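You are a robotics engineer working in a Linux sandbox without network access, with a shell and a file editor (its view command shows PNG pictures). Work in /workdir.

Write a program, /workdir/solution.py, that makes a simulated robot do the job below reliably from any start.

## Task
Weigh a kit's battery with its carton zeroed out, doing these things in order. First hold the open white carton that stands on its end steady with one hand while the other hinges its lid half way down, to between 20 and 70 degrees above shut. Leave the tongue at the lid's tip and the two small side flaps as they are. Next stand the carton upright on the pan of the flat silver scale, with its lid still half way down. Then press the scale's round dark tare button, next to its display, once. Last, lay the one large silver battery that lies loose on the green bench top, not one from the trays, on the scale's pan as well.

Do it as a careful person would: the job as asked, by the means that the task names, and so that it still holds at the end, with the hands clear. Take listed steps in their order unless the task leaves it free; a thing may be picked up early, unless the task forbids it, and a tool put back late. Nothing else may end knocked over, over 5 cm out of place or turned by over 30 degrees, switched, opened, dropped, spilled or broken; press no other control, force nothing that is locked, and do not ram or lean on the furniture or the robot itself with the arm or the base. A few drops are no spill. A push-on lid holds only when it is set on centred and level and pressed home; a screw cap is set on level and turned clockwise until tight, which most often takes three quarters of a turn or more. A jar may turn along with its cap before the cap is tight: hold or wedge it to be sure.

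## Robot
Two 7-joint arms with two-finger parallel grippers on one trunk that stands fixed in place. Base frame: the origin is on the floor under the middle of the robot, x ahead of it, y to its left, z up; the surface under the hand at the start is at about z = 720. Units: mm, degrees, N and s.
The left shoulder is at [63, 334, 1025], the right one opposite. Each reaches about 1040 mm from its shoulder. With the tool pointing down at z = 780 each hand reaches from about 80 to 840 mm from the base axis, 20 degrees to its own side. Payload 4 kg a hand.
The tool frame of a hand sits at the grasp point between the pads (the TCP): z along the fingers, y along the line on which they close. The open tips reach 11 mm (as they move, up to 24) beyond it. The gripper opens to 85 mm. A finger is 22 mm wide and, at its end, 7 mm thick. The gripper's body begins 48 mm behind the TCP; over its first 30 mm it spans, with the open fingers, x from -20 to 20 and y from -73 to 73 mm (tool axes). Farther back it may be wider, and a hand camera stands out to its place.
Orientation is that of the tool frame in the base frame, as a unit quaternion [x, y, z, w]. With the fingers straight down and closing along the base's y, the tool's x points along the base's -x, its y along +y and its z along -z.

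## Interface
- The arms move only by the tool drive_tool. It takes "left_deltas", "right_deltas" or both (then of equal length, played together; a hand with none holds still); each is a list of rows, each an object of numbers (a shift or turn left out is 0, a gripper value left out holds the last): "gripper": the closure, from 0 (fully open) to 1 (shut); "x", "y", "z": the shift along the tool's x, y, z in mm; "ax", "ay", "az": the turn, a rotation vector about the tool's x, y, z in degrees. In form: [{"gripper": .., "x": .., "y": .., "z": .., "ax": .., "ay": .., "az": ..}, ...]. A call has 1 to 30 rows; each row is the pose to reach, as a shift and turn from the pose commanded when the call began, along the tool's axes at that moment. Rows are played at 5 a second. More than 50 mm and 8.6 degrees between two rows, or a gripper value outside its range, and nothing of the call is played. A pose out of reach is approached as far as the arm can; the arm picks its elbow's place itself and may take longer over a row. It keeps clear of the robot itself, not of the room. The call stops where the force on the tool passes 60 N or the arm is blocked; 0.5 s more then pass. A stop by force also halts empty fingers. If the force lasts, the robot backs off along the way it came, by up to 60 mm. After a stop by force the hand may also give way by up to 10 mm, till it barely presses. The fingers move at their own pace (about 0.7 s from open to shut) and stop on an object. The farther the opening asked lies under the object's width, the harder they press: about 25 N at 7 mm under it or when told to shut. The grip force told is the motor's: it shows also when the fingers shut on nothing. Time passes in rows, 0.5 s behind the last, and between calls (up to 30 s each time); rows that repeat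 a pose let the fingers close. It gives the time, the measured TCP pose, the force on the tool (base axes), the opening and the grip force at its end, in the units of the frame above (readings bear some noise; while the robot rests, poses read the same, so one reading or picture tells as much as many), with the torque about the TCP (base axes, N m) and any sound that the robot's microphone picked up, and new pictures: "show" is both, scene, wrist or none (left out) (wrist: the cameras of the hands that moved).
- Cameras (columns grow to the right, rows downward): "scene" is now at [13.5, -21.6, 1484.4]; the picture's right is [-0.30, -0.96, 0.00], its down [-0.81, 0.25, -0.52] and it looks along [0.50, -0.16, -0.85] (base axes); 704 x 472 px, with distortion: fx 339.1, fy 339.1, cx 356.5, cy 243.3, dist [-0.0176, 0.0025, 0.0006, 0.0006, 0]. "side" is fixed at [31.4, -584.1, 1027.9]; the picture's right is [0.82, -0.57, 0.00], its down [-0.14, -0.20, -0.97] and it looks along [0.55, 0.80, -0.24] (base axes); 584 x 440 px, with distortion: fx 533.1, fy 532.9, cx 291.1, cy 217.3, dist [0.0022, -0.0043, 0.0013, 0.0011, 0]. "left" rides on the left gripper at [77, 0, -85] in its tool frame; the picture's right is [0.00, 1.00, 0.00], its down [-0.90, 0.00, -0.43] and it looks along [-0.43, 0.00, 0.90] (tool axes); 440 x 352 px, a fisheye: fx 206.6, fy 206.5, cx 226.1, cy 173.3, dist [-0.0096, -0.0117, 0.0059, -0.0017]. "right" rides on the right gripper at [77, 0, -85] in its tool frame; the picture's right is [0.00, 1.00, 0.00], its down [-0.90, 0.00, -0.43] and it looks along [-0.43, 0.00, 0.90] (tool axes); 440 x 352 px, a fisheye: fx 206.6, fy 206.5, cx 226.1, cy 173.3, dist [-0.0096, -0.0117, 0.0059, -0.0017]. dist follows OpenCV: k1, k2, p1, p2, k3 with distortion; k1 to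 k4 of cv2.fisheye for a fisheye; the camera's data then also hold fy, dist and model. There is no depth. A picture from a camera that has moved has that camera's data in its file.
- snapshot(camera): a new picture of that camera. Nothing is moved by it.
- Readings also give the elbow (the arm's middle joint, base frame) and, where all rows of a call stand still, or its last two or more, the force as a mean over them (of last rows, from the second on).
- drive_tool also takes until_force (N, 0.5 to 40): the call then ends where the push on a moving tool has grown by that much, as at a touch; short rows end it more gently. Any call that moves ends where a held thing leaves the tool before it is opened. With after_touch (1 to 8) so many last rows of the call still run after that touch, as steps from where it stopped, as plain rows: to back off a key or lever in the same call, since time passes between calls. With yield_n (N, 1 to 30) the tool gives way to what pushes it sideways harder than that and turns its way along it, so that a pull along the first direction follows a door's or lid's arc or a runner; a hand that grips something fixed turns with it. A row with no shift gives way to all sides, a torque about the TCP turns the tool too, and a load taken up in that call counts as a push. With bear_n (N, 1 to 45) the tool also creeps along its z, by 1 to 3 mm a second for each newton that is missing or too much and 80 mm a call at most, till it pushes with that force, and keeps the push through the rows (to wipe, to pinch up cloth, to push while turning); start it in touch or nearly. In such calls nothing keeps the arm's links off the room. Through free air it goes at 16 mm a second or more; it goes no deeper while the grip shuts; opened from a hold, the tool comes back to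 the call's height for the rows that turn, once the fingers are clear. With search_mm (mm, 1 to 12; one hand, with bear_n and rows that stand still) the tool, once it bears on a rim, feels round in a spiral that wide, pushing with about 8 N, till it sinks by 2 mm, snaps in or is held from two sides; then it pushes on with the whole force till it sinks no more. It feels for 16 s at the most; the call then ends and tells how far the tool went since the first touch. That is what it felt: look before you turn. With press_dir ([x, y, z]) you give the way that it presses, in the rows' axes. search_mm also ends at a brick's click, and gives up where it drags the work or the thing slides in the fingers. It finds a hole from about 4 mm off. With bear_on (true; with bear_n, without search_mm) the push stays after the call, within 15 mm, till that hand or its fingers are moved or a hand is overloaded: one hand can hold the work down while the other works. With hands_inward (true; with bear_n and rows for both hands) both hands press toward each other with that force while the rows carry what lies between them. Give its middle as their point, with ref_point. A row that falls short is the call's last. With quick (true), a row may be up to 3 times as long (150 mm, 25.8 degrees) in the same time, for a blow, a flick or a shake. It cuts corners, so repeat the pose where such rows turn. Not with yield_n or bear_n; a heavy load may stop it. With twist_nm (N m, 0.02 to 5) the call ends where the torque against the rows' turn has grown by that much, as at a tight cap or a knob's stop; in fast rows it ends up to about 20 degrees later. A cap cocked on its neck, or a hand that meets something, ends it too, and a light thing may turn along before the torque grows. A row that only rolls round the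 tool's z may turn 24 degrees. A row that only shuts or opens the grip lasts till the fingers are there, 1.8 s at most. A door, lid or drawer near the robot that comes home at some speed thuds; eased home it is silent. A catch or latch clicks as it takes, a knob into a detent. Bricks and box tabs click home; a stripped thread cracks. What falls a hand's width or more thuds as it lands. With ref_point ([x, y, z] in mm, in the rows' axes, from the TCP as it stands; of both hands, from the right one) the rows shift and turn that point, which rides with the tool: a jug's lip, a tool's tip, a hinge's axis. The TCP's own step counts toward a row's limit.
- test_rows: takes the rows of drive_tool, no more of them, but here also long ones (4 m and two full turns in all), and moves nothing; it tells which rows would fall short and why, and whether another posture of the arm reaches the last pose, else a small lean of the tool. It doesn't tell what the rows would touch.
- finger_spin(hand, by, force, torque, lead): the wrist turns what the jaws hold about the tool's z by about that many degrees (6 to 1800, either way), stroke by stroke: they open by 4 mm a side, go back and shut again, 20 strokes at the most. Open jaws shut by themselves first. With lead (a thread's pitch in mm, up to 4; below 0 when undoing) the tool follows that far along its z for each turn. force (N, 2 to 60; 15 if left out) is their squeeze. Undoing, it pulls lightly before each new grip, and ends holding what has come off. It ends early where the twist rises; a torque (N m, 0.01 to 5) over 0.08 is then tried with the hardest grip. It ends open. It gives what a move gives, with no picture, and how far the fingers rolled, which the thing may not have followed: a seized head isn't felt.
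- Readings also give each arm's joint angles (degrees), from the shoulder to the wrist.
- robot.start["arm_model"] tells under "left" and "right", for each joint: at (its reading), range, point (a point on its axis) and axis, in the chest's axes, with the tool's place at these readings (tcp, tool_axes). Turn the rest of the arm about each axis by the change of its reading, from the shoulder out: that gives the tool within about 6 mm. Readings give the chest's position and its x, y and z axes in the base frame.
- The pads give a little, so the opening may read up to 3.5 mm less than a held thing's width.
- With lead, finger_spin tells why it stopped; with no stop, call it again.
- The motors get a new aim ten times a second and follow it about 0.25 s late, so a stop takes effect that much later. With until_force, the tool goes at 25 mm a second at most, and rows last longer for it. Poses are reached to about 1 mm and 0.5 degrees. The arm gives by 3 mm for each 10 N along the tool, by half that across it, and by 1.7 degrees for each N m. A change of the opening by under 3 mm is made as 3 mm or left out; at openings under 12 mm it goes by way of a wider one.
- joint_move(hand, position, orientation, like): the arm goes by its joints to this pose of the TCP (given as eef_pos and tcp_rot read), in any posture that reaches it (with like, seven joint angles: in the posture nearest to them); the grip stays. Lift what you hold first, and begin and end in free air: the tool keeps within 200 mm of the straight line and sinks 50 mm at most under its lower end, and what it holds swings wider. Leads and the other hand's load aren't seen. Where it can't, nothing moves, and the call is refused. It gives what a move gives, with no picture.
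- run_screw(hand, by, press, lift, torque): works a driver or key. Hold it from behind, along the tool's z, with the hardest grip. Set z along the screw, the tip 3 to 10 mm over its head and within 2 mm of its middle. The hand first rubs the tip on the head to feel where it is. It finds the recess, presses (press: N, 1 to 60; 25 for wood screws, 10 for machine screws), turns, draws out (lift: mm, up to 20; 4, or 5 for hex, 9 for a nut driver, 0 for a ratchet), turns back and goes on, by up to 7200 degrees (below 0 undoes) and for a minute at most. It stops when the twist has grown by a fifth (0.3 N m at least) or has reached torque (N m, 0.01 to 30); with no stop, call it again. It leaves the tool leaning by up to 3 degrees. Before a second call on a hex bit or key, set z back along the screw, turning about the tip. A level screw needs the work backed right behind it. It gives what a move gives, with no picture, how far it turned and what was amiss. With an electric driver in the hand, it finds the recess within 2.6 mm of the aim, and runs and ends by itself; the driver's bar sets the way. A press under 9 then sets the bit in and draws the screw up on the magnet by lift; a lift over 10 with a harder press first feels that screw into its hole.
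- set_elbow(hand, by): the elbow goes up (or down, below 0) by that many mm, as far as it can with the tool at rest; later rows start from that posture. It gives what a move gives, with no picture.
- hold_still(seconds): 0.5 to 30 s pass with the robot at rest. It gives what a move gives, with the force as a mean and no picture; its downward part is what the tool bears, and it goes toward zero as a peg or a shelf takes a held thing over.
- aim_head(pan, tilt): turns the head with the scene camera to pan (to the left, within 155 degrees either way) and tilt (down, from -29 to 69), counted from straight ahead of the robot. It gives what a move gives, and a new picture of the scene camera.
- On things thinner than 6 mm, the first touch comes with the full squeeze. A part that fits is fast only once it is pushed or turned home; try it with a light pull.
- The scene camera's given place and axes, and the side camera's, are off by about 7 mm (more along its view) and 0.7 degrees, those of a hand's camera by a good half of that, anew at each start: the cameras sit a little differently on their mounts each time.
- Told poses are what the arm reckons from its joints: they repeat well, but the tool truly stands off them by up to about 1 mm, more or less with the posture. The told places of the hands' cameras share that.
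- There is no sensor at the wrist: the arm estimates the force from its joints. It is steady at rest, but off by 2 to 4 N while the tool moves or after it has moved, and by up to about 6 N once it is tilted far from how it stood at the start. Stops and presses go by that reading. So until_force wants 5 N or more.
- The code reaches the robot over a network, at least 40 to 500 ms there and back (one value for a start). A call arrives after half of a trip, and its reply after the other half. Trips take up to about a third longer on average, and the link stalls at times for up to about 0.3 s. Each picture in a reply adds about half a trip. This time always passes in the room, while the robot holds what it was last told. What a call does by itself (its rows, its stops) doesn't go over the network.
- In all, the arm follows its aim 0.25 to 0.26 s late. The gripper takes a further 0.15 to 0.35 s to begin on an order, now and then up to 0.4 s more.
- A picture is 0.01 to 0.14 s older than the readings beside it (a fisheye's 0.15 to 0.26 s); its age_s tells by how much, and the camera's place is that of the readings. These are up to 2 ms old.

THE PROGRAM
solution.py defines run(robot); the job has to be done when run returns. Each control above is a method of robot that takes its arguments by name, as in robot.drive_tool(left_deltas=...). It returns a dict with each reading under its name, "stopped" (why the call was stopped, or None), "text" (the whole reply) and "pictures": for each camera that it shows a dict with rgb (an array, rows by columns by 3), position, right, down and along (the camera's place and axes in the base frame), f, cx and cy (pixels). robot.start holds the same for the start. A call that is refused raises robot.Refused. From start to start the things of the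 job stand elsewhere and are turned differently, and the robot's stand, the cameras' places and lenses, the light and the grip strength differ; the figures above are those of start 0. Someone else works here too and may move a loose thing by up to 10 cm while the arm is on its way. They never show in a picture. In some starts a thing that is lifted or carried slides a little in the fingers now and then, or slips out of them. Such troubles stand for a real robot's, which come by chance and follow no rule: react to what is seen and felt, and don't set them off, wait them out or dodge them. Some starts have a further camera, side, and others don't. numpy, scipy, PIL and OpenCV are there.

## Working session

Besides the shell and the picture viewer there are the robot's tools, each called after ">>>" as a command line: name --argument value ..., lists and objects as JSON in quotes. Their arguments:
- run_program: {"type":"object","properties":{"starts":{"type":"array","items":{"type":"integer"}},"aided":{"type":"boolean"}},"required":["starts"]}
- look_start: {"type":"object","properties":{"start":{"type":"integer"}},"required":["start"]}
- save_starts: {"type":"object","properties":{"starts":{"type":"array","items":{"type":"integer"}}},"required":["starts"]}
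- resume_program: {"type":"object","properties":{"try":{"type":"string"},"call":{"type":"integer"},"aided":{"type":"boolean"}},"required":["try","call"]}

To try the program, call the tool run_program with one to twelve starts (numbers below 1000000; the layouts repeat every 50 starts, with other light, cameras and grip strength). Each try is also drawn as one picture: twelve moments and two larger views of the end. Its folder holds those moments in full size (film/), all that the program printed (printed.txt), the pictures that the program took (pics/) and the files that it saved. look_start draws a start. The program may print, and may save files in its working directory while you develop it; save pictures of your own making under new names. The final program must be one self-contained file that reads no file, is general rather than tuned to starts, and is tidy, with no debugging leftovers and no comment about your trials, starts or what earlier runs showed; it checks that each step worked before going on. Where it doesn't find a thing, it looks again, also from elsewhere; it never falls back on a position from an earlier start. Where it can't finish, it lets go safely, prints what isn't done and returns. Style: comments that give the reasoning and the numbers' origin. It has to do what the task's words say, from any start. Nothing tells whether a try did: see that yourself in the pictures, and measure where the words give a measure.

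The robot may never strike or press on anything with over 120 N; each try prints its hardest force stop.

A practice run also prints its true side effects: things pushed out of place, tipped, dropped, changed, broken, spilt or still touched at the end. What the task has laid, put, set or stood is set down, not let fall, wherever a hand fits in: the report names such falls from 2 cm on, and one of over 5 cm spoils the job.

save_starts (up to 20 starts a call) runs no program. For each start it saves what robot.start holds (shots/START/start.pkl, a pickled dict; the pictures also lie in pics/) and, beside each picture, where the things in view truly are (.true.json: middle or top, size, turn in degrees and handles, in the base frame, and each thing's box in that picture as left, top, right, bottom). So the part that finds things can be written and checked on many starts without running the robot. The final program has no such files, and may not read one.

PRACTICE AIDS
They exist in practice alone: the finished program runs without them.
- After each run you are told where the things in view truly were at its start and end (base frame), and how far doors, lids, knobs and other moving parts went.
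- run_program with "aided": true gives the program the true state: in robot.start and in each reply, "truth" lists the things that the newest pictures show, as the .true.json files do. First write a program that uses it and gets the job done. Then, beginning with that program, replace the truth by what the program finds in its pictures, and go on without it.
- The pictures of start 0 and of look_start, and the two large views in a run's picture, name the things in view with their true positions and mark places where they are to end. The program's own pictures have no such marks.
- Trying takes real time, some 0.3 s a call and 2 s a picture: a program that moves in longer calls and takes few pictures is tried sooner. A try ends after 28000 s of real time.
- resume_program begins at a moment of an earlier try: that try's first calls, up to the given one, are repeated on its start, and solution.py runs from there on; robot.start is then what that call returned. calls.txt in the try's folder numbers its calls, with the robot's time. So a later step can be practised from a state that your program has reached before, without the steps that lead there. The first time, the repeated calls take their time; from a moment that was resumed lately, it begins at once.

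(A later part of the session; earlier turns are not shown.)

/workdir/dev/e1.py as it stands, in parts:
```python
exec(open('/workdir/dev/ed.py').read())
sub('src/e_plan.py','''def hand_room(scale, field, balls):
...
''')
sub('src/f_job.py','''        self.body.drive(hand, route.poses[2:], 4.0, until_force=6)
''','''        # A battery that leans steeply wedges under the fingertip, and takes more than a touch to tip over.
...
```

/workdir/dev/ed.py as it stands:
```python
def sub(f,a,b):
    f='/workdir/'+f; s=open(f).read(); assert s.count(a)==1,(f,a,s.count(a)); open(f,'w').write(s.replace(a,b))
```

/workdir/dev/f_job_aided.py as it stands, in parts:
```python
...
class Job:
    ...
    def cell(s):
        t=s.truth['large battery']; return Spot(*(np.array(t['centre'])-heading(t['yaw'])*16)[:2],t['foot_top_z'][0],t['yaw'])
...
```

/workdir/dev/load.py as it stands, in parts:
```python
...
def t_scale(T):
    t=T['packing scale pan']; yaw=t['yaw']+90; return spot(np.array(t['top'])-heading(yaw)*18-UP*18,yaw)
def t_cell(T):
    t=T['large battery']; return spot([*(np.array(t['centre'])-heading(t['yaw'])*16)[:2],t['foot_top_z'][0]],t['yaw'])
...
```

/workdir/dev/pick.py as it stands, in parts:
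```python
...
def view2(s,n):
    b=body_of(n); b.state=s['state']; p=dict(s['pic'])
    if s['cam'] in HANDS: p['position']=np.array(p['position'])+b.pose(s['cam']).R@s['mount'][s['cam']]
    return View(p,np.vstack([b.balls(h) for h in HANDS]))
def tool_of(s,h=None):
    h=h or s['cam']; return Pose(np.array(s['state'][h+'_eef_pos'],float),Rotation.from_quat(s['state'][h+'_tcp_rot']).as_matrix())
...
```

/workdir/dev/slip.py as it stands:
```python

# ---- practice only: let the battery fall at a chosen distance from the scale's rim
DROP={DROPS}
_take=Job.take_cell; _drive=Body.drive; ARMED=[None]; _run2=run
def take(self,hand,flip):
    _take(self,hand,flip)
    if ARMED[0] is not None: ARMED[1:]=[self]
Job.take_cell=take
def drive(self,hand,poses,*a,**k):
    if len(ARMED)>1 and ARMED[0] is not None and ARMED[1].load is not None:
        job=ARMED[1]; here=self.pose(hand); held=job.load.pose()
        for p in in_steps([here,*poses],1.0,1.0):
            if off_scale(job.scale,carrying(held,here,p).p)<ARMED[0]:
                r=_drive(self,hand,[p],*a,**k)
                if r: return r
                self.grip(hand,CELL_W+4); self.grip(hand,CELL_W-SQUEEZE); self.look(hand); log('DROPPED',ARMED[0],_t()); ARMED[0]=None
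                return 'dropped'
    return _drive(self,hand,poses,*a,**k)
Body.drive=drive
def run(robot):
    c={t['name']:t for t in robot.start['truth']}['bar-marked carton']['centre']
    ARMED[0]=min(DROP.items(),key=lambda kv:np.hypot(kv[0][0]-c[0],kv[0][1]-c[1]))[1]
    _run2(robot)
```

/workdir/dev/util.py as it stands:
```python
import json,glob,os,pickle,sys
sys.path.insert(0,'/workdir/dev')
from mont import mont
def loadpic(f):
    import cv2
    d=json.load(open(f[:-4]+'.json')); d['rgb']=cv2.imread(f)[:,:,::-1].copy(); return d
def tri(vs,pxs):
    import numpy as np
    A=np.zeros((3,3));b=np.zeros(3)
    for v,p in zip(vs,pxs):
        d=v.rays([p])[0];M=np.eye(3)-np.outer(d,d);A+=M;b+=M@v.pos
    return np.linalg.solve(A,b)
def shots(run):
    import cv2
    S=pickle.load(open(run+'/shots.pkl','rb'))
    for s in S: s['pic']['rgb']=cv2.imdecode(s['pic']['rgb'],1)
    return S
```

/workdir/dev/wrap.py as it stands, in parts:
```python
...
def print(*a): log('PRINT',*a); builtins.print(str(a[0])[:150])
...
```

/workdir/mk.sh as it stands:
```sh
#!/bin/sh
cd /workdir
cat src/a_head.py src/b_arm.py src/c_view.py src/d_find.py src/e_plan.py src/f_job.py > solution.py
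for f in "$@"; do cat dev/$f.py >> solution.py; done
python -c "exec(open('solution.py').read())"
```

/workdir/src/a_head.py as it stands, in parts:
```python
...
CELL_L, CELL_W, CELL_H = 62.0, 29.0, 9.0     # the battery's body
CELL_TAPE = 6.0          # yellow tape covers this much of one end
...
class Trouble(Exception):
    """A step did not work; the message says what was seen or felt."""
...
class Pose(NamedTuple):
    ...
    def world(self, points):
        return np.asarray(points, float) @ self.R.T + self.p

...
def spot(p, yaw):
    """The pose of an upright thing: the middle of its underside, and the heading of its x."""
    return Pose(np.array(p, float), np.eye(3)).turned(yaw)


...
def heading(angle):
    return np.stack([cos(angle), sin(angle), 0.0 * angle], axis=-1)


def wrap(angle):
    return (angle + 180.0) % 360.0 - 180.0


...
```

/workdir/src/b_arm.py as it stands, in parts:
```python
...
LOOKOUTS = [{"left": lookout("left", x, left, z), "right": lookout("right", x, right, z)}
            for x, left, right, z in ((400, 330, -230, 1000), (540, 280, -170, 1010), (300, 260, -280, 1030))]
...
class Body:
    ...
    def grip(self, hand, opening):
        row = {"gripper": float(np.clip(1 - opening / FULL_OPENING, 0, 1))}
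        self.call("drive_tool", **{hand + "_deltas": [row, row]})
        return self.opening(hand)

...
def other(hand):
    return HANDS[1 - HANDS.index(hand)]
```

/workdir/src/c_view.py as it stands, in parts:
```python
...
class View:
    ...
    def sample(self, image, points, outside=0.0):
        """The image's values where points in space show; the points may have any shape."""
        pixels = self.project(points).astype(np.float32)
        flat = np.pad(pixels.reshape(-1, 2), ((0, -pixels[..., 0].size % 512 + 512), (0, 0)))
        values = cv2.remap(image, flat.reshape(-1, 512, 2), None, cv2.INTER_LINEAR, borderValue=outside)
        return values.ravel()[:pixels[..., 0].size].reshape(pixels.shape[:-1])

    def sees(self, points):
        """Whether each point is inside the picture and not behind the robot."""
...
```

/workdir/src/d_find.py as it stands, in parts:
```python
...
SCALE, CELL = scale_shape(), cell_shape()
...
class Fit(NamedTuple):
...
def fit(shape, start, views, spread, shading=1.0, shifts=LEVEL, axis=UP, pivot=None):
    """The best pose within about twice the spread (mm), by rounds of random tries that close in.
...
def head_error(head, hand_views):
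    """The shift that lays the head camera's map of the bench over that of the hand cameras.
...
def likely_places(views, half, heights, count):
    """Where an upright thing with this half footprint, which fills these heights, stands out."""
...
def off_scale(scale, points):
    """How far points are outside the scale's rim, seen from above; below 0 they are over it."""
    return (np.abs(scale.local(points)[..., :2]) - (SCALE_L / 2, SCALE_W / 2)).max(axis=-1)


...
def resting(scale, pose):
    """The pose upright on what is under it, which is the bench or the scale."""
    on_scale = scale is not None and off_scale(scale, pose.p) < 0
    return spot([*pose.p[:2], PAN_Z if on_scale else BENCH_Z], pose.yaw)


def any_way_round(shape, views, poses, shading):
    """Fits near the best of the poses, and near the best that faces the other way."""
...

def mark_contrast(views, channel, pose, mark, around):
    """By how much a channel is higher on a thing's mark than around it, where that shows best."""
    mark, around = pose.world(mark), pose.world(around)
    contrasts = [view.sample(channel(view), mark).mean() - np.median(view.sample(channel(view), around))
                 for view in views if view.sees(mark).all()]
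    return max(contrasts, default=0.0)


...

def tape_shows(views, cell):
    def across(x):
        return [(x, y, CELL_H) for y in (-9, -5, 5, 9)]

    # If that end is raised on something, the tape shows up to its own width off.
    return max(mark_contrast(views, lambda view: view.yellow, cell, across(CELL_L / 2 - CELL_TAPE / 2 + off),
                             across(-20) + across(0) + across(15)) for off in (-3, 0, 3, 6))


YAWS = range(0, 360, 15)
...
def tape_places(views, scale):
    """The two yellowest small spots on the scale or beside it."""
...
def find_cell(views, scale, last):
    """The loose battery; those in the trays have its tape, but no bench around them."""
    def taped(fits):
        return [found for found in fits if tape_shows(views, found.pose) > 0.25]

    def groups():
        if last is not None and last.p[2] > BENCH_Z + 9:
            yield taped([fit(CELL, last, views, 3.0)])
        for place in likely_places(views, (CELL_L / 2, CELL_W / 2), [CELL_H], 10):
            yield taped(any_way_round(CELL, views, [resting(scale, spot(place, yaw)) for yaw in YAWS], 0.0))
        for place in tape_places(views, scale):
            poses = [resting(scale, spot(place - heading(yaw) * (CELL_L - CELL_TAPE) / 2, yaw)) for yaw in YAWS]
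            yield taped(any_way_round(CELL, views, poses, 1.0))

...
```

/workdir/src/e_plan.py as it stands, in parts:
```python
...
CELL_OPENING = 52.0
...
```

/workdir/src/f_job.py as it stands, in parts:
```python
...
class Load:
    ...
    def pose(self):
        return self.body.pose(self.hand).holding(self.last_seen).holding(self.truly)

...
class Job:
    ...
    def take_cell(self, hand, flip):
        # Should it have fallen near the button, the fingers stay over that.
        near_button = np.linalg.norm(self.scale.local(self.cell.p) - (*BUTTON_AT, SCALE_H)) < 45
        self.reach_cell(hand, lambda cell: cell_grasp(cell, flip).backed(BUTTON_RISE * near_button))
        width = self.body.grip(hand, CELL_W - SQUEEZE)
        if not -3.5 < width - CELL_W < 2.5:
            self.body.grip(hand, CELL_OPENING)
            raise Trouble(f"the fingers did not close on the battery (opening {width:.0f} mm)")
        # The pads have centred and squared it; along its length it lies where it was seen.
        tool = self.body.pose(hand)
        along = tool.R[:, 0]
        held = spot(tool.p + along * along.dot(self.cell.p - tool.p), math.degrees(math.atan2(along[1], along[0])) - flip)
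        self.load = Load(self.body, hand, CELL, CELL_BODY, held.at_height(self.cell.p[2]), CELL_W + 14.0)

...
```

```bash
cd /workdir && cat dev/pick.py && cat dev/t3.py && ls runs | tr '\n' ' ' && cat dev/mkslip.py
```

```text
exec(open('/workdir/dev/load.py').read())
def view2(s,n):
    b=body_of(n); b.state=s['state']; p=dict(s['pic'])
    if s['cam'] in HANDS: p['position']=np.array(p['position'])+b.pose(s['cam']).R@s['mount'][s['cam']]
    return View(p,np.vstack([b.balls(h) for h in HANDS]))
def tool_of(s,h=None):
    h=h or s['cam']; return Pose(np.array(s['state'][h+'_eef_pos'],float),Rotation.from_quat(s['state'][h+'_tcp_rot']).as_matrix())
if __name__=='__main__' and sys.argv[0].endswith('pick.py'):
    ims=[];lab=[]
    for a in sys.argv[3:]:
        r,ks=a.split(':'); run=sorted(glob.glob('runs/'+r))[-1]; S=shots(run)
        for k in ks.split(','):
            ims.append(S[int(k)]['pic']['rgb'][:,:,::-1]); lab.append(r[-3:]+' #'+k)
    mont(ims,'dev/m.png',int(sys.argv[1]),float(sys.argv[2]),labels=lab)
OBST=('rubber stamp','clear kit tub','kit tub lid','sealed kit carton','ink pad','parts scoop','tape dispenser')
def true_room(T,balls):
    best=(999,'')
    for t in T:
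        if t['name'] in OBST and 'size' in t:
            P=spot(t['centre'],t['yaw']); d=(np.linalg.norm(np.maximum(np.abs(P.local(balls[...,:3]))-np.array(t['size'])/2,0),axis=-1)-balls[...,3]).min()
            best=min(best,(round(float(d)),t['name'].split()[-1]))
    return best
def things_of(n):
    out=[]
    for f in glob.glob(f'/workdir/shots/{n%50}/pics/*.true.json'):
        d=json.load(open(f)); out+=d if isinstance(d,list) else d['things']
    return out
def surveys(run):
    n=int(run.split('start')[1]); S=shots(run); out=[]
    for k,s in enumerate(S):
        if s['cam']=='scene' and (s['tag'] in('look_round','<listcomp>') or s['tag'].startswith('survey')) and k>=2 and S[k-2]['cam']=='left':
            if np.linalg.norm(tool_of(s,'left').p-LOOKOUTS[0]['left'].p)>10: continue
            V=[view2(x,n) for x in S[k-2:k+1]]; V[2].place+=head_error(V[2],V[:2]); out.append((k,V,s['truth']))
    return n,out
exec(open('/workdir/dev/pick.py').read().replace("__name__=='__main__'","False"))
res=sum((pickle.load(open(f'/workdir/dev/holdsb{i}.pkl','rb')) for i in (0,1)),[])
def sf(h,w,n): return 100*max(0,(w-h)/(w-n))**2
for n,s,c,yaw,R in res:
    P=sorted((rc+.4*sf(room,25,-5)+12*(h[1]==90 or h[3]>50)+pc,h,rc,room,tr,pc) for h,rc,room,tr,pc in R if rc<=120 and (h[3]==50 or (h[1]!=90 and h[2]==34)))
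    t,h,rc,room,tr,pc=P[0]; b=body_of(n); hold=Hold(*h); C=spot(c,yaw)
    if rc>75 or pc>85:
        r=b.plan_alone(hold.hand,hold.poses(C),hold.opening); a=b.arms[hold.hand]; links=a.link_balls(r.trail); m=np.minimum(r.trail-a.ranges[:,0],a.ranges[:,1]-r.trail).min(0)
        oth=np.vstack([b.parked[other(hold.hand)],MAST])
        print(c[:2].round(),round(yaw),h,'route',round(r.cost),'margin j%d %.0f'%(m.argmin()+1,m.min()),'low %.0f elbow %.0f gap %.0f jump %.0f'%((links[...,2]-links[...,3]).min()-720,links[:,6,2].min()-720,gap(links,oth).min(),np.abs(np.diff(r.trail,axis=0)).max()),end=' | ')
        holder=a.balls(r.trail[-1],hold.poses(C)[-1],hold.width); p,le,sl=plan_push(b,other(hold.hand),C,heading(yaw+hold.side),holder,118); a=b.arms[other(hold.hand)]; links=a.link_balls(p.trail); m=np.minimum(p.trail-a.ranges[:,0],a.ranges[:,1]-p.trail).min(0)
        hands=np.array([placed(hand_balls(0),q) for q in in_steps(p.poses,45,12)])
        print('push',round(p.cost),le,sl,'j%d %.0f gap %.0f hand %.0f'%(m.argmin()+1,m.min(),gap(links,np.vstack([holder,MAST])).min(),gap(hands,holder).min()))
003_start0 004_start0 005_start0 006_start1 007_start13 007_start2 007_start3 007_start4 007_start6 007_start7 008_start10 008_start11 008_start12 008_start14 008_start15 008_start16 008_start17 008_start18 008_start2 008_start5 008_start8 008_start9 009_start0 009_start11 009_start2 009_start8 010_start1 010_start10 010_start12 010_start3 010_start4 010_start5 010_start6 010_start7 011_start12 011_start15 011_start16 011_start17 011_start19 011_start2 011_start20 011_start21 011_start24 012_start12 012_start15 012_start17 012_start2 012_start20 012_start24 013_start15 013_start18 013_start20 013_start24 014_start13 014_start14 014_start15 014_start16 014_start17 014_start18 014_start19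 014_start20 014_start3 014_start9 015_start21 015_start22 015_start23 015_start24 015_start25 015_start26 015_start27 015_start28 015_start29 015_start50 015_start51 015_start52 016_start17 016_start19 016_start21 016_start23 016_start24 016_start25 016_start50 016_start9 017_start22 017_start23 017_start24 017_start26 017_start27 017_start9 import sys
exec(open('/workdir/dev/pick.py').read().replace("__name__=='__main__'","False"))
D={}
for a in sys.argv[1:]:
    n,d=map(int,a.split(':')); c=t_carton({t['name']:t for t in things_of(n)}); D[(int(c.p[0]),int(c.p[1]))]=d
os.system('./mk.sh wrap'); open('solution.py','a').write(open('dev/slip.py').read().replace('{DROPS}',repr(D))); print(D)
```

```bash
cd /workdir && cat dev/load.py && cat > dev/t4.py <<'EOF'
exec(open('/workdir/dev/pick.py').read().replace("__name__=='__main__'","False"))
def all_surveys(run):
    n=int(run.split('start')[1]); S=shots(run); out=[]
    for k,s in enumerate(S):
        if s['cam']=='scene' and k>=2 and S[k-2]['cam']=='left' and S[k-1]['cam']=='right':
            if min(np.linalg.norm(tool_of(s,'left').p-L['left'].p) for L in LOOKOUTS)>10: continue
            V=[view2(x,n) for x in S[k-2:k+1]]; V[2].place+=head_error(V[2],V[:2]); out.append((k,V,s['truth']))
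    return n,out
def tape2(views,cell):
    def across(x): return np.array([(x,y,CELL_H) for y in (-9,-5,5,9)])
    best=[]
    for view in views:
        b=-9
        for off in (-3,0,3,6):
            m=cell.world(across(CELL_L/2-CELL_TAPE/2+off)); a=cell.world(np.vstack([across(-20),across(0),across(15)]))
            if view.sees(m).all(): b=max(b,view.sample(view.yellow,m).min()-np.median(view.sample(view.yellow,a)))
        best.append(round(float(b),2))
    return best
if __name__=='__main__':
  for run in sys.argv[1:]:
    run=sorted(glob.glob('runs/'+run))[-1]
    n,SV=all_surveys(run)
    for k,V,T in SV:
        try: sc=t_scale(T); tc=t_cell(T)
        except Exception as e: continue
        if off_scale(sc,tc.p)>50: continue
        sc=fit(SCALE,sc,V,2.0).pose
        print(run[-11:],k,'true',tc.p.round(),round(tc.yaw),'off',round(float(off_scale(sc,tc.p))))
        def show(tag,fs):
            for f in fs:
                t=tape_shows(V,f.pose)
                if t>0.25 and f.score>0.2: print('   ',tag,f.pose.p.round(),round(f.pose.yaw),'OK ' if np.linalg.norm((f.pose.p-tc.p)[:2])<15 and abs(wrap(f.pose.yaw-tc.yaw))<20 else 'BAD','score %.2f tape %.2f'%(f.score,t),tape2(V,f.pose))
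        for place in likely_places(V,(CELL_L/2,CELL_W/2),[CELL_H],10):
            if off_scale(sc,place)<80: show('L',any_way_round(CELL,V,[resting(sc,spot(place,y)) for y in YAWS],0.0))
        for place in tape_places(V,sc):
            show('T',any_way_round(CELL,V,[resting(sc,spot(place-heading(y)*28,y)) for y in YAWS],1.0))
EOF
(python dev/t4.py 017_start22 017_start23 017_start24 017_start26 017_start27 017_start9 > dev/o1.txt 2>&1 &  python dev/t4.py 016_start17 016_start19 016_start21 016_start23 016_start24 016_start25 016_start50 016_start9 > dev/o2.txt 2>&1; wait); cat dev/o1.txt dev/o2.txt
```

```text
import time
for f in ('a_head','b_arm','c_view','d_find','e_plan'):
    import os
    if os.path.exists(f'/workdir/src/{f}.py'): exec(open(f'/workdir/src/{f}.py').read())
exec(open('/workdir/dev/util.py').read())
np.set_printoptions(precision=1,suppress=True,linewidth=200)
def t_carton(T):
    t=T['bar-marked carton']; return spot([*t['centre'][:2],t['foot_top_z'][0]],t['yaw'])
def t_scale(T):
    t=T['packing scale pan']; yaw=t['yaw']+90; return spot(np.array(t['top'])-heading(yaw)*18-UP*18,yaw)
def t_cell(T):
    t=T['large battery']; return spot([*(np.array(t['centre'])-heading(t['yaw'])*16)[:2],t['foot_top_z'][0]],t['yaw'])
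def t_lid(T): return T['bar-marked carton lid']['now']
def err(a,b): return np.r_[a.p-b.p,wrap(a.yaw-b.yaw)]
_b={}
def body_of(n):
    if n not in _b:
        class R: start=pickle.load(open(f'/workdir/shots/{n%50}/start.pkl','rb'))
        _b[n]=Body(R)
    return _b[n]
def view_of(s,n):
    b=body_of(n); st=s['state']
    if 'left_eef_pos' not in st: return View(s['pic'],np.zeros((0,4)))
    b.state=st; p=dict(s['pic'])
    if s['cam'] in HANDS:
        h=s['cam']
        if (n,h) not in _m:
            b.state=b.robot.start; _m[n,h]=mount_error(View(b.state['pictures'][h],np.zeros((0,4))),b.pose(h)); b.state=st
        p['position']=np.array(p['position'])+b.pose(h).R@_m[n,h]
    return View(p,np.vstack([b.balls(h) for h in HANDS]))
_m={}
def draw(v,shape,pose,k=2,crop=None,col=None,im=None):
    if im is None: im=cv2.resize(v.rgb.astype(np.uint8)[:,:,::-1],None,fx=k,fy=k,interpolation=cv2.INTER_CUBIC)
    pr=shape.probes(v,pose,0.4)
    px=(v.project(pose.world((pr.inner+pr.outer)/2))+.5)*k-.5
    for p,o in zip(px,pr.outline): cv2.circle(im,(int(round(p[0])),int(round(p[1]))),1,col or ((0,0,255) if o else (255,128,0)),-1)
    if crop:
        c=(px.min(0)+px.max(0))/2 if len(px) else np.array(im.shape[1::-1])/2
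        im=cv2.getRectSubPix(im,(crop,crop),(float(round(c[0])),float(round(c[1]))))
    return im
def hmap(taken):
    H=(taken*np.arange(1,13)).max(2)
    return cv2.applyColorMap((H[::-1,::-1]*21).astype(np.uint8),cv2.COLORMAP_JET)
def survey_of(r,tag='survey'):
    n=int(r.split('start')[1]); S=[s for s in shots(r) if s['tag']==tag][:3]; V=[view_of(s,n) for s in S]
    if not V: return n,None,None,None
    e=head_error(V[0],V[1:]); V[0].place=V[0].place+e
    return n,V,S[-1]['truth'],e
017_start22 50 true [511. 196. 720.] 0 off 28
    L [511. 194. 720.] -5 OK  score 0.30 tape 0.56 [0.5, 0.06, -0.02]
    T [552. 233. 738.] -107 BAD score 0.49 tape 0.37 [0.09, 0.06, 0.08]
017_start22 58 true [511. 196. 720.] 0 off 28
    L [510. 194. 720.] -3 OK  score 0.32 tape 0.88 [0.76, 0.07, 0.03]
    T [511. 194. 720.] -4 OK  score 0.55 tape 0.85 [0.76, 0.06, 0.06]
017_start22 66 true [511. 196. 720.] 0 off 28
    L [510. 194. 720.] -3 OK  score 0.32 tape 0.84 [0.75, 0.07, 0.05]
    T [511. 194. 720.] -5 OK  score 0.55 tape 0.84 [0.77, 0.05, 0.02]
017_start22 74 true [511. 198. 720.] -1 off 31
017_start22 77 true [511. 198. 720.] -1 off 30
    L [511. 196. 720.] -5 OK  score 0.34 tape 0.60 [0.58, 0.06, 0.03]
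    T [553. 234. 738.] -107 BAD score 0.49 tape 0.37 [0.09, 0.06, 0.1]
017_start22 85 true [511. 198. 720.] -2 off 31
    T [513. 197. 720.] -4 OK  score 0.57 tape 0.33 [0.31, 0.1, 0.1]
017_start22 119 true [640. 132. 738.] 1 off -37
017_start23 50 true [480. 199. 720.] 90 off 8
    T [479. 197. 720.] 89 OK  score 0.67 tape 0.98 [0.85, 0.04, 0.53]
017_start23 53 true [450. 199. 720.] 90 off 38
    L [447. 199. 720.] 89 OK  score 0.53 tape 0.78 [0.69, 0.13, 0.45]
    T [447. 198. 720.] 89 OK  score 0.77 tape 0.77 [0.68, 0.13, 0.42]
017_start23 75 true [568. 145. 738.] 90 off -50
    T [563. 141. 738.] 89 OK  score 0.58 tape 0.40 [0.17, 0.14, 0.34]
017_start24 51 true [567. 150. 720.] 0 off 19
017_start24 54 true [567. 150. 720.] 0 off 20
    L [563. 150. 720.] -3 OK  score 0.41 tape 0.77 [0.68, 0.05, 0.08]
    T [564. 149. 720.] -1 OK  score 0.66 tape 0.75 [0.65, 0.04, 0.1]
017_start24 79 true [685.  82. 738.] 0 off -37
017_start26 63 true [475. 143. 720.] 91 off 14
    T [474. 139. 720.] 89 OK  score 0.71 tape 1.02 [0.88, 0.1, 0.71]
017_start26 66 true [476. 143. 720.] 90 off 13
    T [475. 141. 720.] 91 OK  score 0.74 tape 0.89 [0.86, 0.35, 0.59]
    T [498. 179. 738.] -127 BAD score 0.43 tape 0.32 [-0.12, 0.23, -0.0]
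017_start26 88 true [568.  93. 738.] 90 off -49
    T [564.  91. 738.] 90 OK  score 0.59 tape 0.93 [0.89, 0.13, 0.48]
017_start27 56 true [493. 174. 738.] -14 off -2
    T [494. 173. 738.] -15 OK  score 0.68 tape 0.80 [0.69, 0.31, 0.41]
017_start27 59 true [456. 168. 720.] -6 off 35
    L [457. 167. 720.] -9 OK  score 0.40 tape 0.87 [0.79, 0.36, 0.54]
    T [458. 167. 720.] -8 OK  score 0.63 tape 0.85 [0.74, 0.4, 0.54]
017_start27 73 true [587. 130. 738.] 0 off -35
    T [588. 128. 738.] 2 OK  score 0.60 tape 0.78 [0.69, 0.25, 0.22]
/017_start9 52 true [528. 204. 720.] 90 off 18
    T [535. 206. 720.] 89 OK  score 0.63 tape 0.75 [0.55, 0.05, 0.42]
    T [561. 248. 720.] -134 BAD score 0.45 tape 0.47 [0.05, -0.09, -0.06]
/017_start9 77 true [642. 143. 738.] 0 off -45
016_start17 79 true [527. 201. 720.] 90 off 23
    T [537. 207. 720.] 84 OK  score 0.54 tape 0.60 [-9.0, 0.1, 0.53]
016_start17 82 true [525. 201. 720.] 90 off 26
    T [531. 202. 720.] 90 OK  score 0.65 tape 0.68 [0.61, 0.21, 0.47]
016_start17 90 true [525. 201. 720.] 90 off 24
    T [535. 202. 720.] 96 OK  score 0.68 tape 0.69 [0.62, 0.17, 0.5]
016_start17 93 true [525. 201. 720.] 90 off 27
    T [533. 202. 720.] 91 OK  score 0.64 tape 0.75 [0.68, 0.18, 0.46]
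016_start17 101 true [525. 201. 720.] 90 off 21
    L [528. 200. 720.] 89 OK  score 0.40 tape 0.81 [0.74, 0.22, 0.35]
    T [529. 200. 720.] 89 OK  score 0.70 tape 0.81 [0.73, 0.22, 0.37]
016_start17 104 true [525. 201. 720.] 90 off 20
    L [528. 200. 720.] 90 OK  score 0.39 tape 0.84 [0.76, 0.22, 0.36]
    T [529. 202. 720.] 90 OK  score 0.70 tape 0.81 [0.71, 0.21, 0.4]
016_start17 126 true [632. 159. 738.] 90 off -64
    T [640. 155. 738.] 90 OK  score 0.56 tape 0.61 [0.37, 0.18, 0.34]
016_start19 48 true [559. 256. 720.] 0 off 30
    L [558. 260. 720.] 14 OK  score 0.46 tape 0.34 [-9.0, 0.21, 0.08]
016_start19 79 true [689. 180. 738.] 0 off -36
    T [688. 177. 738.] -1 OK  score 0.50 tape 0.44 [0.25, 0.39, 0.18]
016_start21 51 true [444. 170. 720.] 1 off 46
    L [441. 167. 720.] -3 OK  score 0.51 tape 0.81 [0.67, 0.24, 0.16]
    T [443. 168. 720.] -3 OK  score 0.70 tape 0.78 [0.68, 0.33, 0.23]
    T [495. 145. 738.] 133 BAD score 0.49 tape 0.52 [0.34, -0.06, 0.24]
016_start21 65 true [587.  80. 738.] 0 off -37
016_start23 56 true [479. 194. 720.] 89 off 9
    T [476. 195. 720.] 90 OK  score 0.68 tape 0.91 [0.72, 0.07, 0.55]
016_start23 59 true [479. 194. 720.] 90 off 9
    T [476. 196. 720.] 90 OK  score 0.67 tape 0.94 [0.77, 0.09, 0.55]
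016_start23 67 true [449. 193. 720.] 56 off 38
    L [445. 197. 720.] 54 OK  score 0.27 tape 0.37 [-0.13, 0.01, 0.04]
    T [444. 196. 720.] 53 OK  score 0.34 tape 0.37 [-0.13, 0.01, 0.04]
016_start23 71 true [449. 193. 720.] 56 off 38
    L [445. 197. 720.] 52 OK  score 0.28 tape 0.38 [-0.14, 0.01, 0.03]
    T [445. 197. 720.] 52 OK  score 0.35 tape 0.38 [-0.14, 0.01, 0.03]
016_start23 75 true [449. 193. 720.] 56 off 39
    L [522.  25. 720.] -89 BAD score 0.44 tape 0.25 [0.2, -9.0, -0.05]
016_start23 78 true [449. 193. 720.] 56 off 38
    L [453. 193. 720.] 58 OK  score 0.28 tape 0.63 [0.52, -0.07, 0.02]
    T [453. 193. 720.] 56 OK  score 0.39 tape 0.66 [0.49, -0.07, -0.04]
016_start23 103 true [569. 146. 738.] 90 off -51
    T [568. 146. 738.] 92 OK  score 0.47 tape 0.37 [0.21, 0.1, 0.34]
016_start24 53 true [571. 146. 720.] 85 off 15
    L [564. 148. 720.] 86 OK  score 0.46 tape 0.78 [0.72, 0.24, 0.4]
    T [565. 148. 720.] 85 OK  score 0.76 tape 0.79 [0.7, 0.26, 0.44]
016_start24 56 true [571. 146. 720.] 85 off 16
    L [564. 147. 720.] 87 OK  score 0.43 tape 0.83 [0.79, 0.24, 0.38]
    T [566. 147. 720.] 85 OK  score 0.77 tape 0.81 [0.73, 0.28, 0.44]
016_start24 64 true [571. 146. 720.] 85 off 14
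    T [566. 148. 720.] 84 OK  score 0.76 tape 0.84 [0.81, 0.31, 0.44]
016_start24 67 true [571. 146. 720.] 85 off 16
    T [568. 148. 720.] 86 OK  score 0.76 tape 0.89 [0.83, 0.31, 0.41]
016_start24 89 true [681. 102. 738.] 104 off -55
    T [675. 104. 738.] 103 OK  score 0.62 tape 0.89 [0.76, 0.28, 0.23]
016_start25 50 true [542. 150. 738.] 74 off -2
    T [553. 156. 720.] 77 OK  score 0.61 tape 0.44 [0.16, 0.12, 0.41]
016_start25 53 true [504. 154. 720.] 86 off 38
    L [505. 153. 720.] 86 OK  score 0.57 tape 0.63 [0.56, 0.17, 0.41]
    T [507. 153. 720.] 87 OK  score 0.78 tape 0.61 [0.48, 0.13, 0.36]
016_start25 75 true [632.  83. 738.] 0 off -37
016_start50 49 true [467. 146. 720.] 0 off 22
    L [466. 143. 720.] -4 OK  score 0.41 tape 0.57 [0.55, 0.06, 0.13]
    T [467. 144. 720.] -7 OK  score 0.64 tape 0.60 [0.57, 0.06, 0.11]
016_start50 74 true [588.  83. 738.] 1 off -36
    T [583.  82. 738.] 2 OK  score 0.62 tape 0.57 [0.5, 0.4, 0.22]
/016_start9 52 true [530. 205. 720.] 90 off 17
    T [538. 206. 720.] 90 OK  score 0.60 tape 0.71 [0.49, 0.04, 0.36]
    T [566. 249. 720.] -132 BAD score 0.45 tape 0.42 [0.04, -0.08, -0.05]
/016_start9 55 true [530. 205. 720.] 90 off 18
    T [538. 206. 720.] 89 OK  score 0.60 tape 0.67 [0.45, 0.04, 0.35]
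/016_start9 60 true [530. 205. 720.] 90 off 12
    T [532. 205. 720.] 89 OK  score 0.68 tape 0.81 [0.71, 0.05, 0.39]
/016_start9 63 true [530. 205. 720.] 90 off 11
    T [531. 206. 720.] 91 OK  score 0.68 tape 0.84 [0.66, 0.05, 0.46]
/016_start9 85 true [619. 148. 738.] 90 off -50
    T [618. 148. 738.] 89 OK  score 0.58 tape 0.81 [0.72, 0.21, 0.35]
```

```bash
cd /workdir && cat > dev/e2.py <<'EOF'
exec(open('dev/ed.py').read())
sub('src/d_find.py','''def mark_contrast(views, channel, pose, mark, around):
    """By how much a channel is higher on a thing's mark than around it, where that shows best."""
    mark, around = pose.world(mark), pose.world(around)
    contrasts = [view.sample(channel(view), mark).mean() - np.median(view.sample(channel(view), around))
''','''def mark_contrast(views, channel, pose, mark, around, summary=np.mean):
    """By how much a channel is higher on a thing's mark than around it, where that shows best."""
    mark, around = pose.world(mark), pose.world(around)
    contrasts = [summary(view.sample(channel(view), mark)) - np.median(view.sample(channel(view), around))
''')
sub('src/d_find.py','def tape_shows(views, cell):','def tape_shows(views, cell, summary):')
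sub('src/d_find.py','across(-20) + across(0) + across(15)) for off','across(-20) + across(0) + across(15), summary) for off')
sub('src/d_find.py','''    def taped(fits):
        return [found for found in fits if tape_shows(views, found.pose) > 0.25]
''','''    def taped(fits, summary=np.mean):
        return [found for found in fits if tape_shows(views, found.pose, summary) > 0.25]
''')
sub('src/d_find.py','''        for place in tape_places(views, scale):
''','''        # On the scale only shading sets it off, and the scale's own edges may pass for its
        # sides. So there the tape has to show from one side to the other.
        for place in tape_places(views, scale):
''')
sub('src/d_find.py','yield taped(any_way_round(CELL, views, poses, 1.0))','yield taped(any_way_round(CELL, views, poses, 1.0), np.min)')
sub('src/f_job.py','''            self.body.grip(hand, CELL_OPENING)
            raise Trouble(f"the fingers did not close on the battery''','''            self.body.grip(hand, CELL_OPENING)
            self.cell = None     # what was seen there may not have been it
            raise Trouble(f"the fingers did not close on the battery''')
EOF
python dev/e2.py; cat dev/ed.py; grep -n "tape_shows\|self.cell\b" dev/wrap.py dev/slip.py | head; python dev/mkslip.py 22:6 21:12 26:3 9:9
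```

```text
def sub(f,a,b):
    f='/workdir/'+f; s=open(f).read(); assert s.count(a)==1,(f,a,s.count(a)); open(f,'w').write(s.replace(a,b))
{(489, 130): 6, (366, 23): 12, (403, 78): 3, (488, 154): 9}
```

>>> run_program --starts '[22,21,26,9]' --aided true

```text
start 22: the program ran to its end; ended at 484 s after 237 calls; force stops 0; side effects: none; picture: runs/018_start22/film.png
truly, at the start (base frame, mm): bar-marked carton middle [489.0, 130.0, 769.0], turned -3.0 degrees; bar-marked carton lid middle [490.0, 146.0, 827.0], turned to 118.0 degrees (shut 0.0, open 150.0); packing scale pan top [668.0, 180.0, 738.0], turned -90.0 degrees; packing scale tare button middle [564.0, 125.0, 739.0], slid to -0.0 (shut 0.0, open 2.0); large battery middle [318.0, 89.0, 724.0], turned 62.0 degrees; sealed kit carton middle [580.0, 400.0, 731.0], turned 170.0 degrees; sealed kit carton middle [570.0, 530.0, 731.0], turned -175.0 degrees; bar-marked carton seam-side flap middle [457.0, 134.0, 824.0], turned to 100.0 degrees (shut 0.0, open 120.0); bar-marked carton tongue middle [490.0, 153.0, 841.0], turned to 106.0 degrees (shut 18.0, open 108.0); bar-marked carton plain-side flap middle [521.0, 131.0, 824.0], turned to 100.0 degrees (shut 0.0, open 120.0); kit tub lid middle [610.0, -285.0, 826.0], turned 90.0 degrees; rubber stamp middle [580.0, 20.0, 759.0], turned 95.0 degrees; black parts bag middle [768.0, 481.0, 742.0]; tester power switch middle [405.0, 697.0, 768.0], slid to -0.0 (shut 0.0, open 12.0); clear kit tub middle [610.0, -285.0, 770.0], turned 90.0 degrees; ink pad middle [630.0, -100.0, 728.0], turned 90.0 degrees
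truly, at the end (base frame, mm): bar-marked carton middle [704.0, 203.0, 787.0], turned 72.0 degrees; bar-marked carton lid middle [700.0, 204.0, 843.0], turned to 49.0 degrees (shut 0.0, open 150.0); packing scale pan top [668.0, 180.0, 738.0], turned -90.0 degrees; packing scale tare button middle [564.0, 125.0, 739.0], slid to -0.0 (shut 0.0, open 2.0); large battery middle [654.0, 131.0, 742.0], turned 0.0 degrees; kit tub lid middle [610.0, -285.0, 826.0], turned 90.0 degrees; bar-marked carton tongue middle [710.0, 201.0, 855.0], turned to 106.2 degrees (shut 18.0, open 108.0); bar-marked carton plain-side flap middle [712.0, 234.0, 842.0], turned to 98.8 degrees (shut 0.0, open 120.0); bar-marked carton seam-side flap middle [692.0, 173.0, 842.0], turned to 98.8 degrees (shut 0.0, open 120.0); clear kit tub middle [610.0, -285.0, 770.0], turned 90.0 degrees; sealed kit carton middle [580.0, 400.0, 731.0], turned 170.0 degrees; ink pad middle [630.0, -100.0, 728.0], turned 90.0 degrees; packing scale middle [650.0, 180.0, 729.0], turned -90.0 degrees; rubber stamp middle [580.0, 20.0, 759.0], turned 95.0 degrees; sealed kit carton middle [570.0, 530.0, 731.0], turned -175.0 degrees; tape dispenser middle [790.0, -290.0, 756.0], turned 114.0 degrees
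truly, parts that move: bar-marked carton lid turns from 0 (shut) to 150 (open) degrees: 118 at the start, 46 to 118 on the way, 49 at the end; packing scale tare button slides from 0 (shut) to 2 (open) mm: -0 at the start, -0 to -0 on the way, -0 at the end; bar-marked carton seam-side flap turns from 0 (shut) to 120 (open) degrees: 100 at the start, 98.8 to 100 on the way, 98.8 at the end; bar-marked carton tongue turns from 18 (shut) to 108 (open) degrees: 106 at the start, 106 to 106.2 on the way, 106.2 at the end; bar-marked carton plain-side flap turns from 0 (shut) to 120 (open) degrees: 100 at the start, 98.8 to 100 on the way, 98.8 at the end; tester power switch slides from 0 (shut) to 12 (open) mm: -0 at the start, -0 to -0 on the way, -0 at the end; test key slides from 0 (shut) to 4 (open) mm: -0 at the start, -0 to -0 on the way, -0 at the end
Trouble: the battery slipped out of the fingers.
Trouble: the battery is not where it was.
Done: the carton stands on the pan with its lid at about 48 degrees, the scale is tared and the battery lies on the pan.

start 21: the program ran to its end; ended at 345 s after 244 calls; force stops 0; side effects: none; picture: runs/018_start21/film.png
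truly, at the start (base frame, mm): bar-marked carton middle [366.0, 23.0, 769.0], turned -130.0 degrees; bar-marked carton lid middle [378.0, 13.0, 827.0], turned to 118.0 degrees (shut 0.0, open 150.0); packing scale pan top [618.0, 130.0, 738.0], turned -90.0 degrees; packing scale tare button middle [514.0, 75.0, 739.0], slid to -0.0 (shut 0.0, open 2.0); large battery middle [273.0, -175.0, 724.0], turned -111.0 degrees; kit tub lid middle [560.0, -335.0, 826.0], turned 90.0 degrees; bar-marked carton tongue middle [384.0, 9.0, 841.0], turned to 106.0 degrees (shut 18.0, open 108.0); ink pad middle [580.0, -150.0, 728.0], turned 90.0 degrees; clear kit tub middle [560.0, -335.0, 770.0], turned 90.0 degrees; rubber stamp middle [530.0, -30.0, 759.0], turned 95.0 degrees; sealed kit carton middle [530.0, 350.0, 731.0], turned 170.0 degrees; bar-marked carton seam-side flap middle [388.0, 47.0, 824.0], turned to 100.0 degrees (shut 0.0, open 120.0); bar-marked carton plain-side flap middle [347.0, -3.0, 824.0], turned to 100.0 degrees (shut 0.0, open 120.0); packing scale middle [600.0, 130.0, 729.0], turned -90.0 degrees; sealed kit carton middle [520.0, 480.0, 731.0], turned -175.0 degrees; lot card middle [750.0, -150.0, 720.0], turned 99.0 degrees
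truly, at the end (base frame, mm): bar-marked carton middle [650.0, 152.0, 787.0], turned -70.0 degrees; bar-marked carton lid middle [654.0, 153.0, 843.0], turned to 44.2 degrees (shut 0.0, open 150.0); packing scale pan top [618.0, 130.0, 738.0], turned -90.0 degrees; packing scale tare button middle [514.0, 75.0, 739.0], slid to -0.0 (shut 0.0, open 2.0); large battery middle [604.0, 80.0, 742.0], turned -1.0 degrees; kit tub lid middle [560.0, -335.0, 826.0], turned 90.0 degrees; sealed kit carton middle [530.0, 350.0, 731.0], turned 170.0 degrees; clear kit tub middle [560.0, -335.0, 770.0], turned 90.0 degrees; bar-marked carton seam-side flap middle [641.0, 183.0, 842.0], turned to 99.2 degrees (shut 0.0, open 120.0); sealed kit carton middle [520.0, 480.0, 731.0], turned -175.0 degrees; bar-marked carton tongue middle [643.0, 149.0, 854.0], turned to 106.1 degrees (shut 18.0, open 108.0); ink pad middle [580.0, -150.0, 728.0], turned 90.0 degrees; rubber stamp middle [530.0, -30.0, 759.0], turned 95.0 degrees; packing scale middle [600.0, 130.0, 729.0], turned -90.0 degrees; tester power switch middle [355.0, 647.0, 768.0], slid to -0.0 (shut 0.0, open 12.0); black parts bag middle [718.0, 431.0, 742.0]
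truly, parts that move: bar-marked carton lid turns from 0 (shut) to 150 (open) degrees: 118 at the start, 42.3 to 118 on the way, 44.2 at the end; packing scale tare button slides from 0 (shut) to 2 (open) mm: -0 at the start, -0 to -0 on the way, -0 at the end; bar-marked carton tongue turns from 18 (shut) to 108 (open) degrees: 106 at the start, 106 to 106.1 on the way, 106.1 at the end; bar-marked carton seam-side flap turns from 0 (shut) to 120 (open) degrees: 100 at the start, 99.2 to 100 on the way, 99.2 at the end; bar-marked carton plain-side flap turns from 0 (shut) to 120 (open) degrees: 100 at the start, 99.3 to 100 on the way, 99.3 at the end; tester power switch slides from 0 (shut) to 12 (open) mm: -0 at the start, -0 to -0 on the way, -0 at the end; test key slides from 0 (shut) to 4 (open) mm: -0 at the start, -0 to -0 on the way, -0 at the end; add key slides from 0 (shut) to 4 (open) mm: -0 at the start, -0 to -0 on the way, -0 at the end
Trouble: the battery slipped out of the fingers.
Done: the carton stands on the pan with its lid at about 42 degrees, the scale is tared and the battery lies on the pan.

start 26: the program ran to its end; ended at 403 s after 213 calls; force stops 0; side effects: none; picture: runs/018_start26/film.png
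truly, at the start (base frame, mm): bar-marked carton middle [403.0, 78.0, 769.0], turned -138.0 degrees; bar-marked carton lid middle [413.0, 67.0, 827.0], turned to 118.0 degrees (shut 0.0, open 150.0); packing scale pan top [618.0, 130.0, 738.0], turned -90.0 degrees; packing scale tare button middle [514.0, 75.0, 739.0], slid to -0.0 (shut 0.0, open 2.0); large battery middle [237.0, 15.0, 724.0], turned -2.0 degrees; kit tub lid middle [560.0, -335.0, 826.0], turned 90.0 degrees; rubber stamp middle [530.0, -30.0, 759.0], turned 95.0 degrees; ink pad middle [580.0, -150.0, 728.0], turned 90.0 degrees; bar-marked carton tongue middle [418.0, 61.0, 841.0], turned to 106.0 degrees (shut 18.0, open 108.0); clear kit tub middle [560.0, -335.0, 770.0], turned 90.0 degrees; bar-marked carton plain-side flap middle [380.0, 55.0, 824.0], turned to 100.0 degrees (shut 0.0, open 120.0); bar-marked carton seam-side flap middle [428.0, 98.0, 824.0], turned to 100.0 degrees (shut 0.0, open 120.0); sealed kit carton middle [530.0, 350.0, 731.0], turned 170.0 degrees; parts scoop middle [720.0, -15.0, 741.0], turned -175.0 degrees; lot card middle [750.0, -150.0, 720.0], turned 99.0 degrees; sealed kit carton middle [520.0, 480.0, 731.0], turned -175.0 degrees
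truly, at the end (base frame, mm): bar-marked carton middle [644.0, 159.0, 787.0], turned -138.0 degrees; bar-marked carton lid middle [647.0, 156.0, 843.0], turned to 48.4 degrees (shut 0.0, open 150.0); packing scale pan top [618.0, 130.0, 738.0], turned -90.0 degrees; packing scale tare button middle [514.0, 75.0, 739.0], slid to -0.0 (shut 0.0, open 2.0); large battery middle [567.0, 110.0, 742.0], turned 90.0 degrees; bar-marked carton tongue middle [640.0, 164.0, 855.0], turned to 106.2 degrees (shut 18.0, open 108.0); bar-marked carton seam-side flap middle [669.0, 179.0, 842.0], turned to 99.2 degrees (shut 0.0, open 120.0); kit tub lid middle [560.0, -335.0, 826.0], turned 90.0 degrees; sealed kit carton middle [530.0, 350.0, 731.0], turned 170.0 degrees; ink pad middle [580.0, -150.0, 728.0], turned 90.0 degrees; clear kit tub middle [560.0, -335.0, 770.0], turned 90.0 degrees; rubber stamp middle [530.0, -30.0, 759.0], turned 95.0 degrees; packing scale middle [600.0, 130.0, 729.0], turned -90.0 degrees; sealed kit carton middle [520.0, 480.0, 731.0], turned -175.0 degrees; black parts bag middle [718.0, 431.0, 742.0]; lot card middle [750.0, -150.0, 720.0], turned 99.0 degrees
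truly, parts that move: bar-marked carton lid turns from 0 (shut) to 150 (open) degrees: 118 at the start, 46.6 to 118 on the way, 48.4 at the end; packing scale tare button slides from 0 (shut) to 2 (open) mm: -0 at the start, -0 to -0 on the way, -0 at the end; bar-marked carton tongue turns from 18 (shut) to 108 (open) degrees: 106 at the start, 106 to 106.2 on the way, 106.2 at the end; bar-marked carton plain-side flap turns from 0 (shut) to 120 (open) degrees: 100 at the start, 99.2 to 100 on the way, 99.2 at the end; bar-marked carton seam-side flap turns from 0 (shut) to 120 (open) degrees: 100 at the start, 99.2 to 100 on the way, 99.2 at the end; tester power switch slides from 0 (shut) to 12 (open) mm: -0 at the start, -0 to -0 on the way, -0 at the end; test key slides from 0 (shut) to 4 (open) mm: -0 at the start, -0 to -0 on the way, -0 at the end; ring-marked carton seam-side flap turns from 0 (shut) to 120 (open) degrees: 92 at the start, 92 to 92 on the way, 92 at the end
Trouble: the battery slipped out of the fingers.
Trouble: the battery is not where it was.
Done: the carton stands on the pan with its lid at about 47 degrees, the scale is tared and the battery lies on the pan.

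start 9: the program ran to its end; ended at 343 s after 241 calls; force stops 0; side effects: none; picture: runs/018_start9/film.png
truly, at the start (base frame, mm): bar-marked carton middle [488.0, 154.0, 769.0], turned 128.0 degrees; bar-marked carton lid middle [476.0, 144.0, 827.0], turned to 118.0 degrees (shut 0.0, open 150.0); packing scale pan top [668.0, 180.0, 738.0], turned -90.0 degrees; packing scale tare button middle [564.0, 125.0, 739.0], slid to -0.0 (shut 0.0, open 2.0); large battery middle [366.0, -2.0, 724.0], turned -29.0 degrees; kit tub lid middle [610.0, -285.0, 826.0], turned 90.0 degrees; bar-marked carton plain-side flap middle [467.0, 178.0, 824.0], turned to 100.0 degrees (shut 0.0, open 120.0); rubber stamp middle [580.0, 20.0, 759.0], turned 95.0 degrees; ink pad middle [630.0, -100.0, 728.0], turned 90.0 degrees; clear kit tub middle [610.0, -285.0, 770.0], turned 90.0 degrees; sealed kit carton middle [580.0, 400.0, 731.0], turned 170.0 degrees; bar-marked carton seam-side flap middle [506.0, 127.0, 824.0], turned to 100.0 degrees (shut 0.0, open 120.0); bar-marked carton tongue middle [470.0, 140.0, 841.0], turned to 106.0 degrees (shut 18.0, open 108.0); sealed kit carton middle [570.0, 530.0, 731.0], turned -175.0 degrees; packing scale middle [650.0, 180.0, 729.0], turned -90.0 degrees; lot card middle [800.0, -100.0, 720.0], turned 99.0 degrees
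truly, at the end (base frame, mm): bar-marked carton middle [696.0, 224.0, 787.0], turned -172.0 degrees; bar-marked carton lid middle [696.0, 220.0, 843.0], turned to 44.5 degrees (shut 0.0, open 150.0); packing scale pan top [668.0, 180.0, 738.0], turned -90.0 degrees; packing scale tare button middle [564.0, 125.0, 739.0], slid to -0.0 (shut 0.0, open 2.0); large battery middle [628.0, 185.0, 742.0], turned 90.0 degrees; kit tub lid middle [610.0, -285.0, 826.0], turned 90.0 degrees; clear kit tub middle [610.0, -285.0, 770.0], turned 90.0 degrees; bar-marked carton plain-side flap middle [664.0, 217.0, 842.0], turned to 99.3 degrees (shut 0.0, open 120.0); sealed kit carton middle [580.0, 400.0, 731.0], turned 170.0 degrees; bar-marked carton tongue middle [695.0, 231.0, 854.0], turned to 106.1 degrees (shut 18.0, open 108.0); sealed kit carton middle [570.0, 530.0, 731.0], turned -175.0 degrees; bar-marked carton seam-side flap middle [728.0, 226.0, 842.0], turned to 99.3 degrees (shut 0.0, open 120.0); ink pad middle [630.0, -100.0, 728.0], turned 90.0 degrees; packing scale middle [650.0, 180.0, 729.0], turned -90.0 degrees; rubber stamp middle [580.0, 20.0, 759.0], turned 95.0 degrees
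truly, parts that move: bar-marked carton lid turns from 0 (shut) to 150 (open) degrees: 118 at the start, 42.9 to 118 on the way, 44.5 at the end; packing scale tare button slides from 0 (shut) to 2 (open) mm: -0 at the start, -0 to -0 on the way, -0 at the end; bar-marked carton plain-side flap turns from 0 (shut) to 120 (open) degrees: 100 at the start, 99.3 to 100 on the way, 99.3 at the end; bar-marked carton seam-side flap turns from 0 (shut) to 120 (open) degrees: 100 at the start, 99.3 to 100 on the way, 99.3 at the end; bar-marked carton tongue turns from 18 (shut) to 108 (open) degrees: 106 at the start, 106 to 106.1 on the way, 106.1 at the end; tester power switch slides from 0 (shut) to 12 (open) mm: -0 at the start, -0 to -0 on the way, -0 at the end; test key slides from 0 (shut) to 4 (open) mm: -0 at the start, -0 to -0 on the way, -0 at the end
Trouble: the battery slipped out of the fingers.
Done: the carton stands on the pan with its lid at about 41 degrees, the scale is tared and the battery lies on the pan.
```

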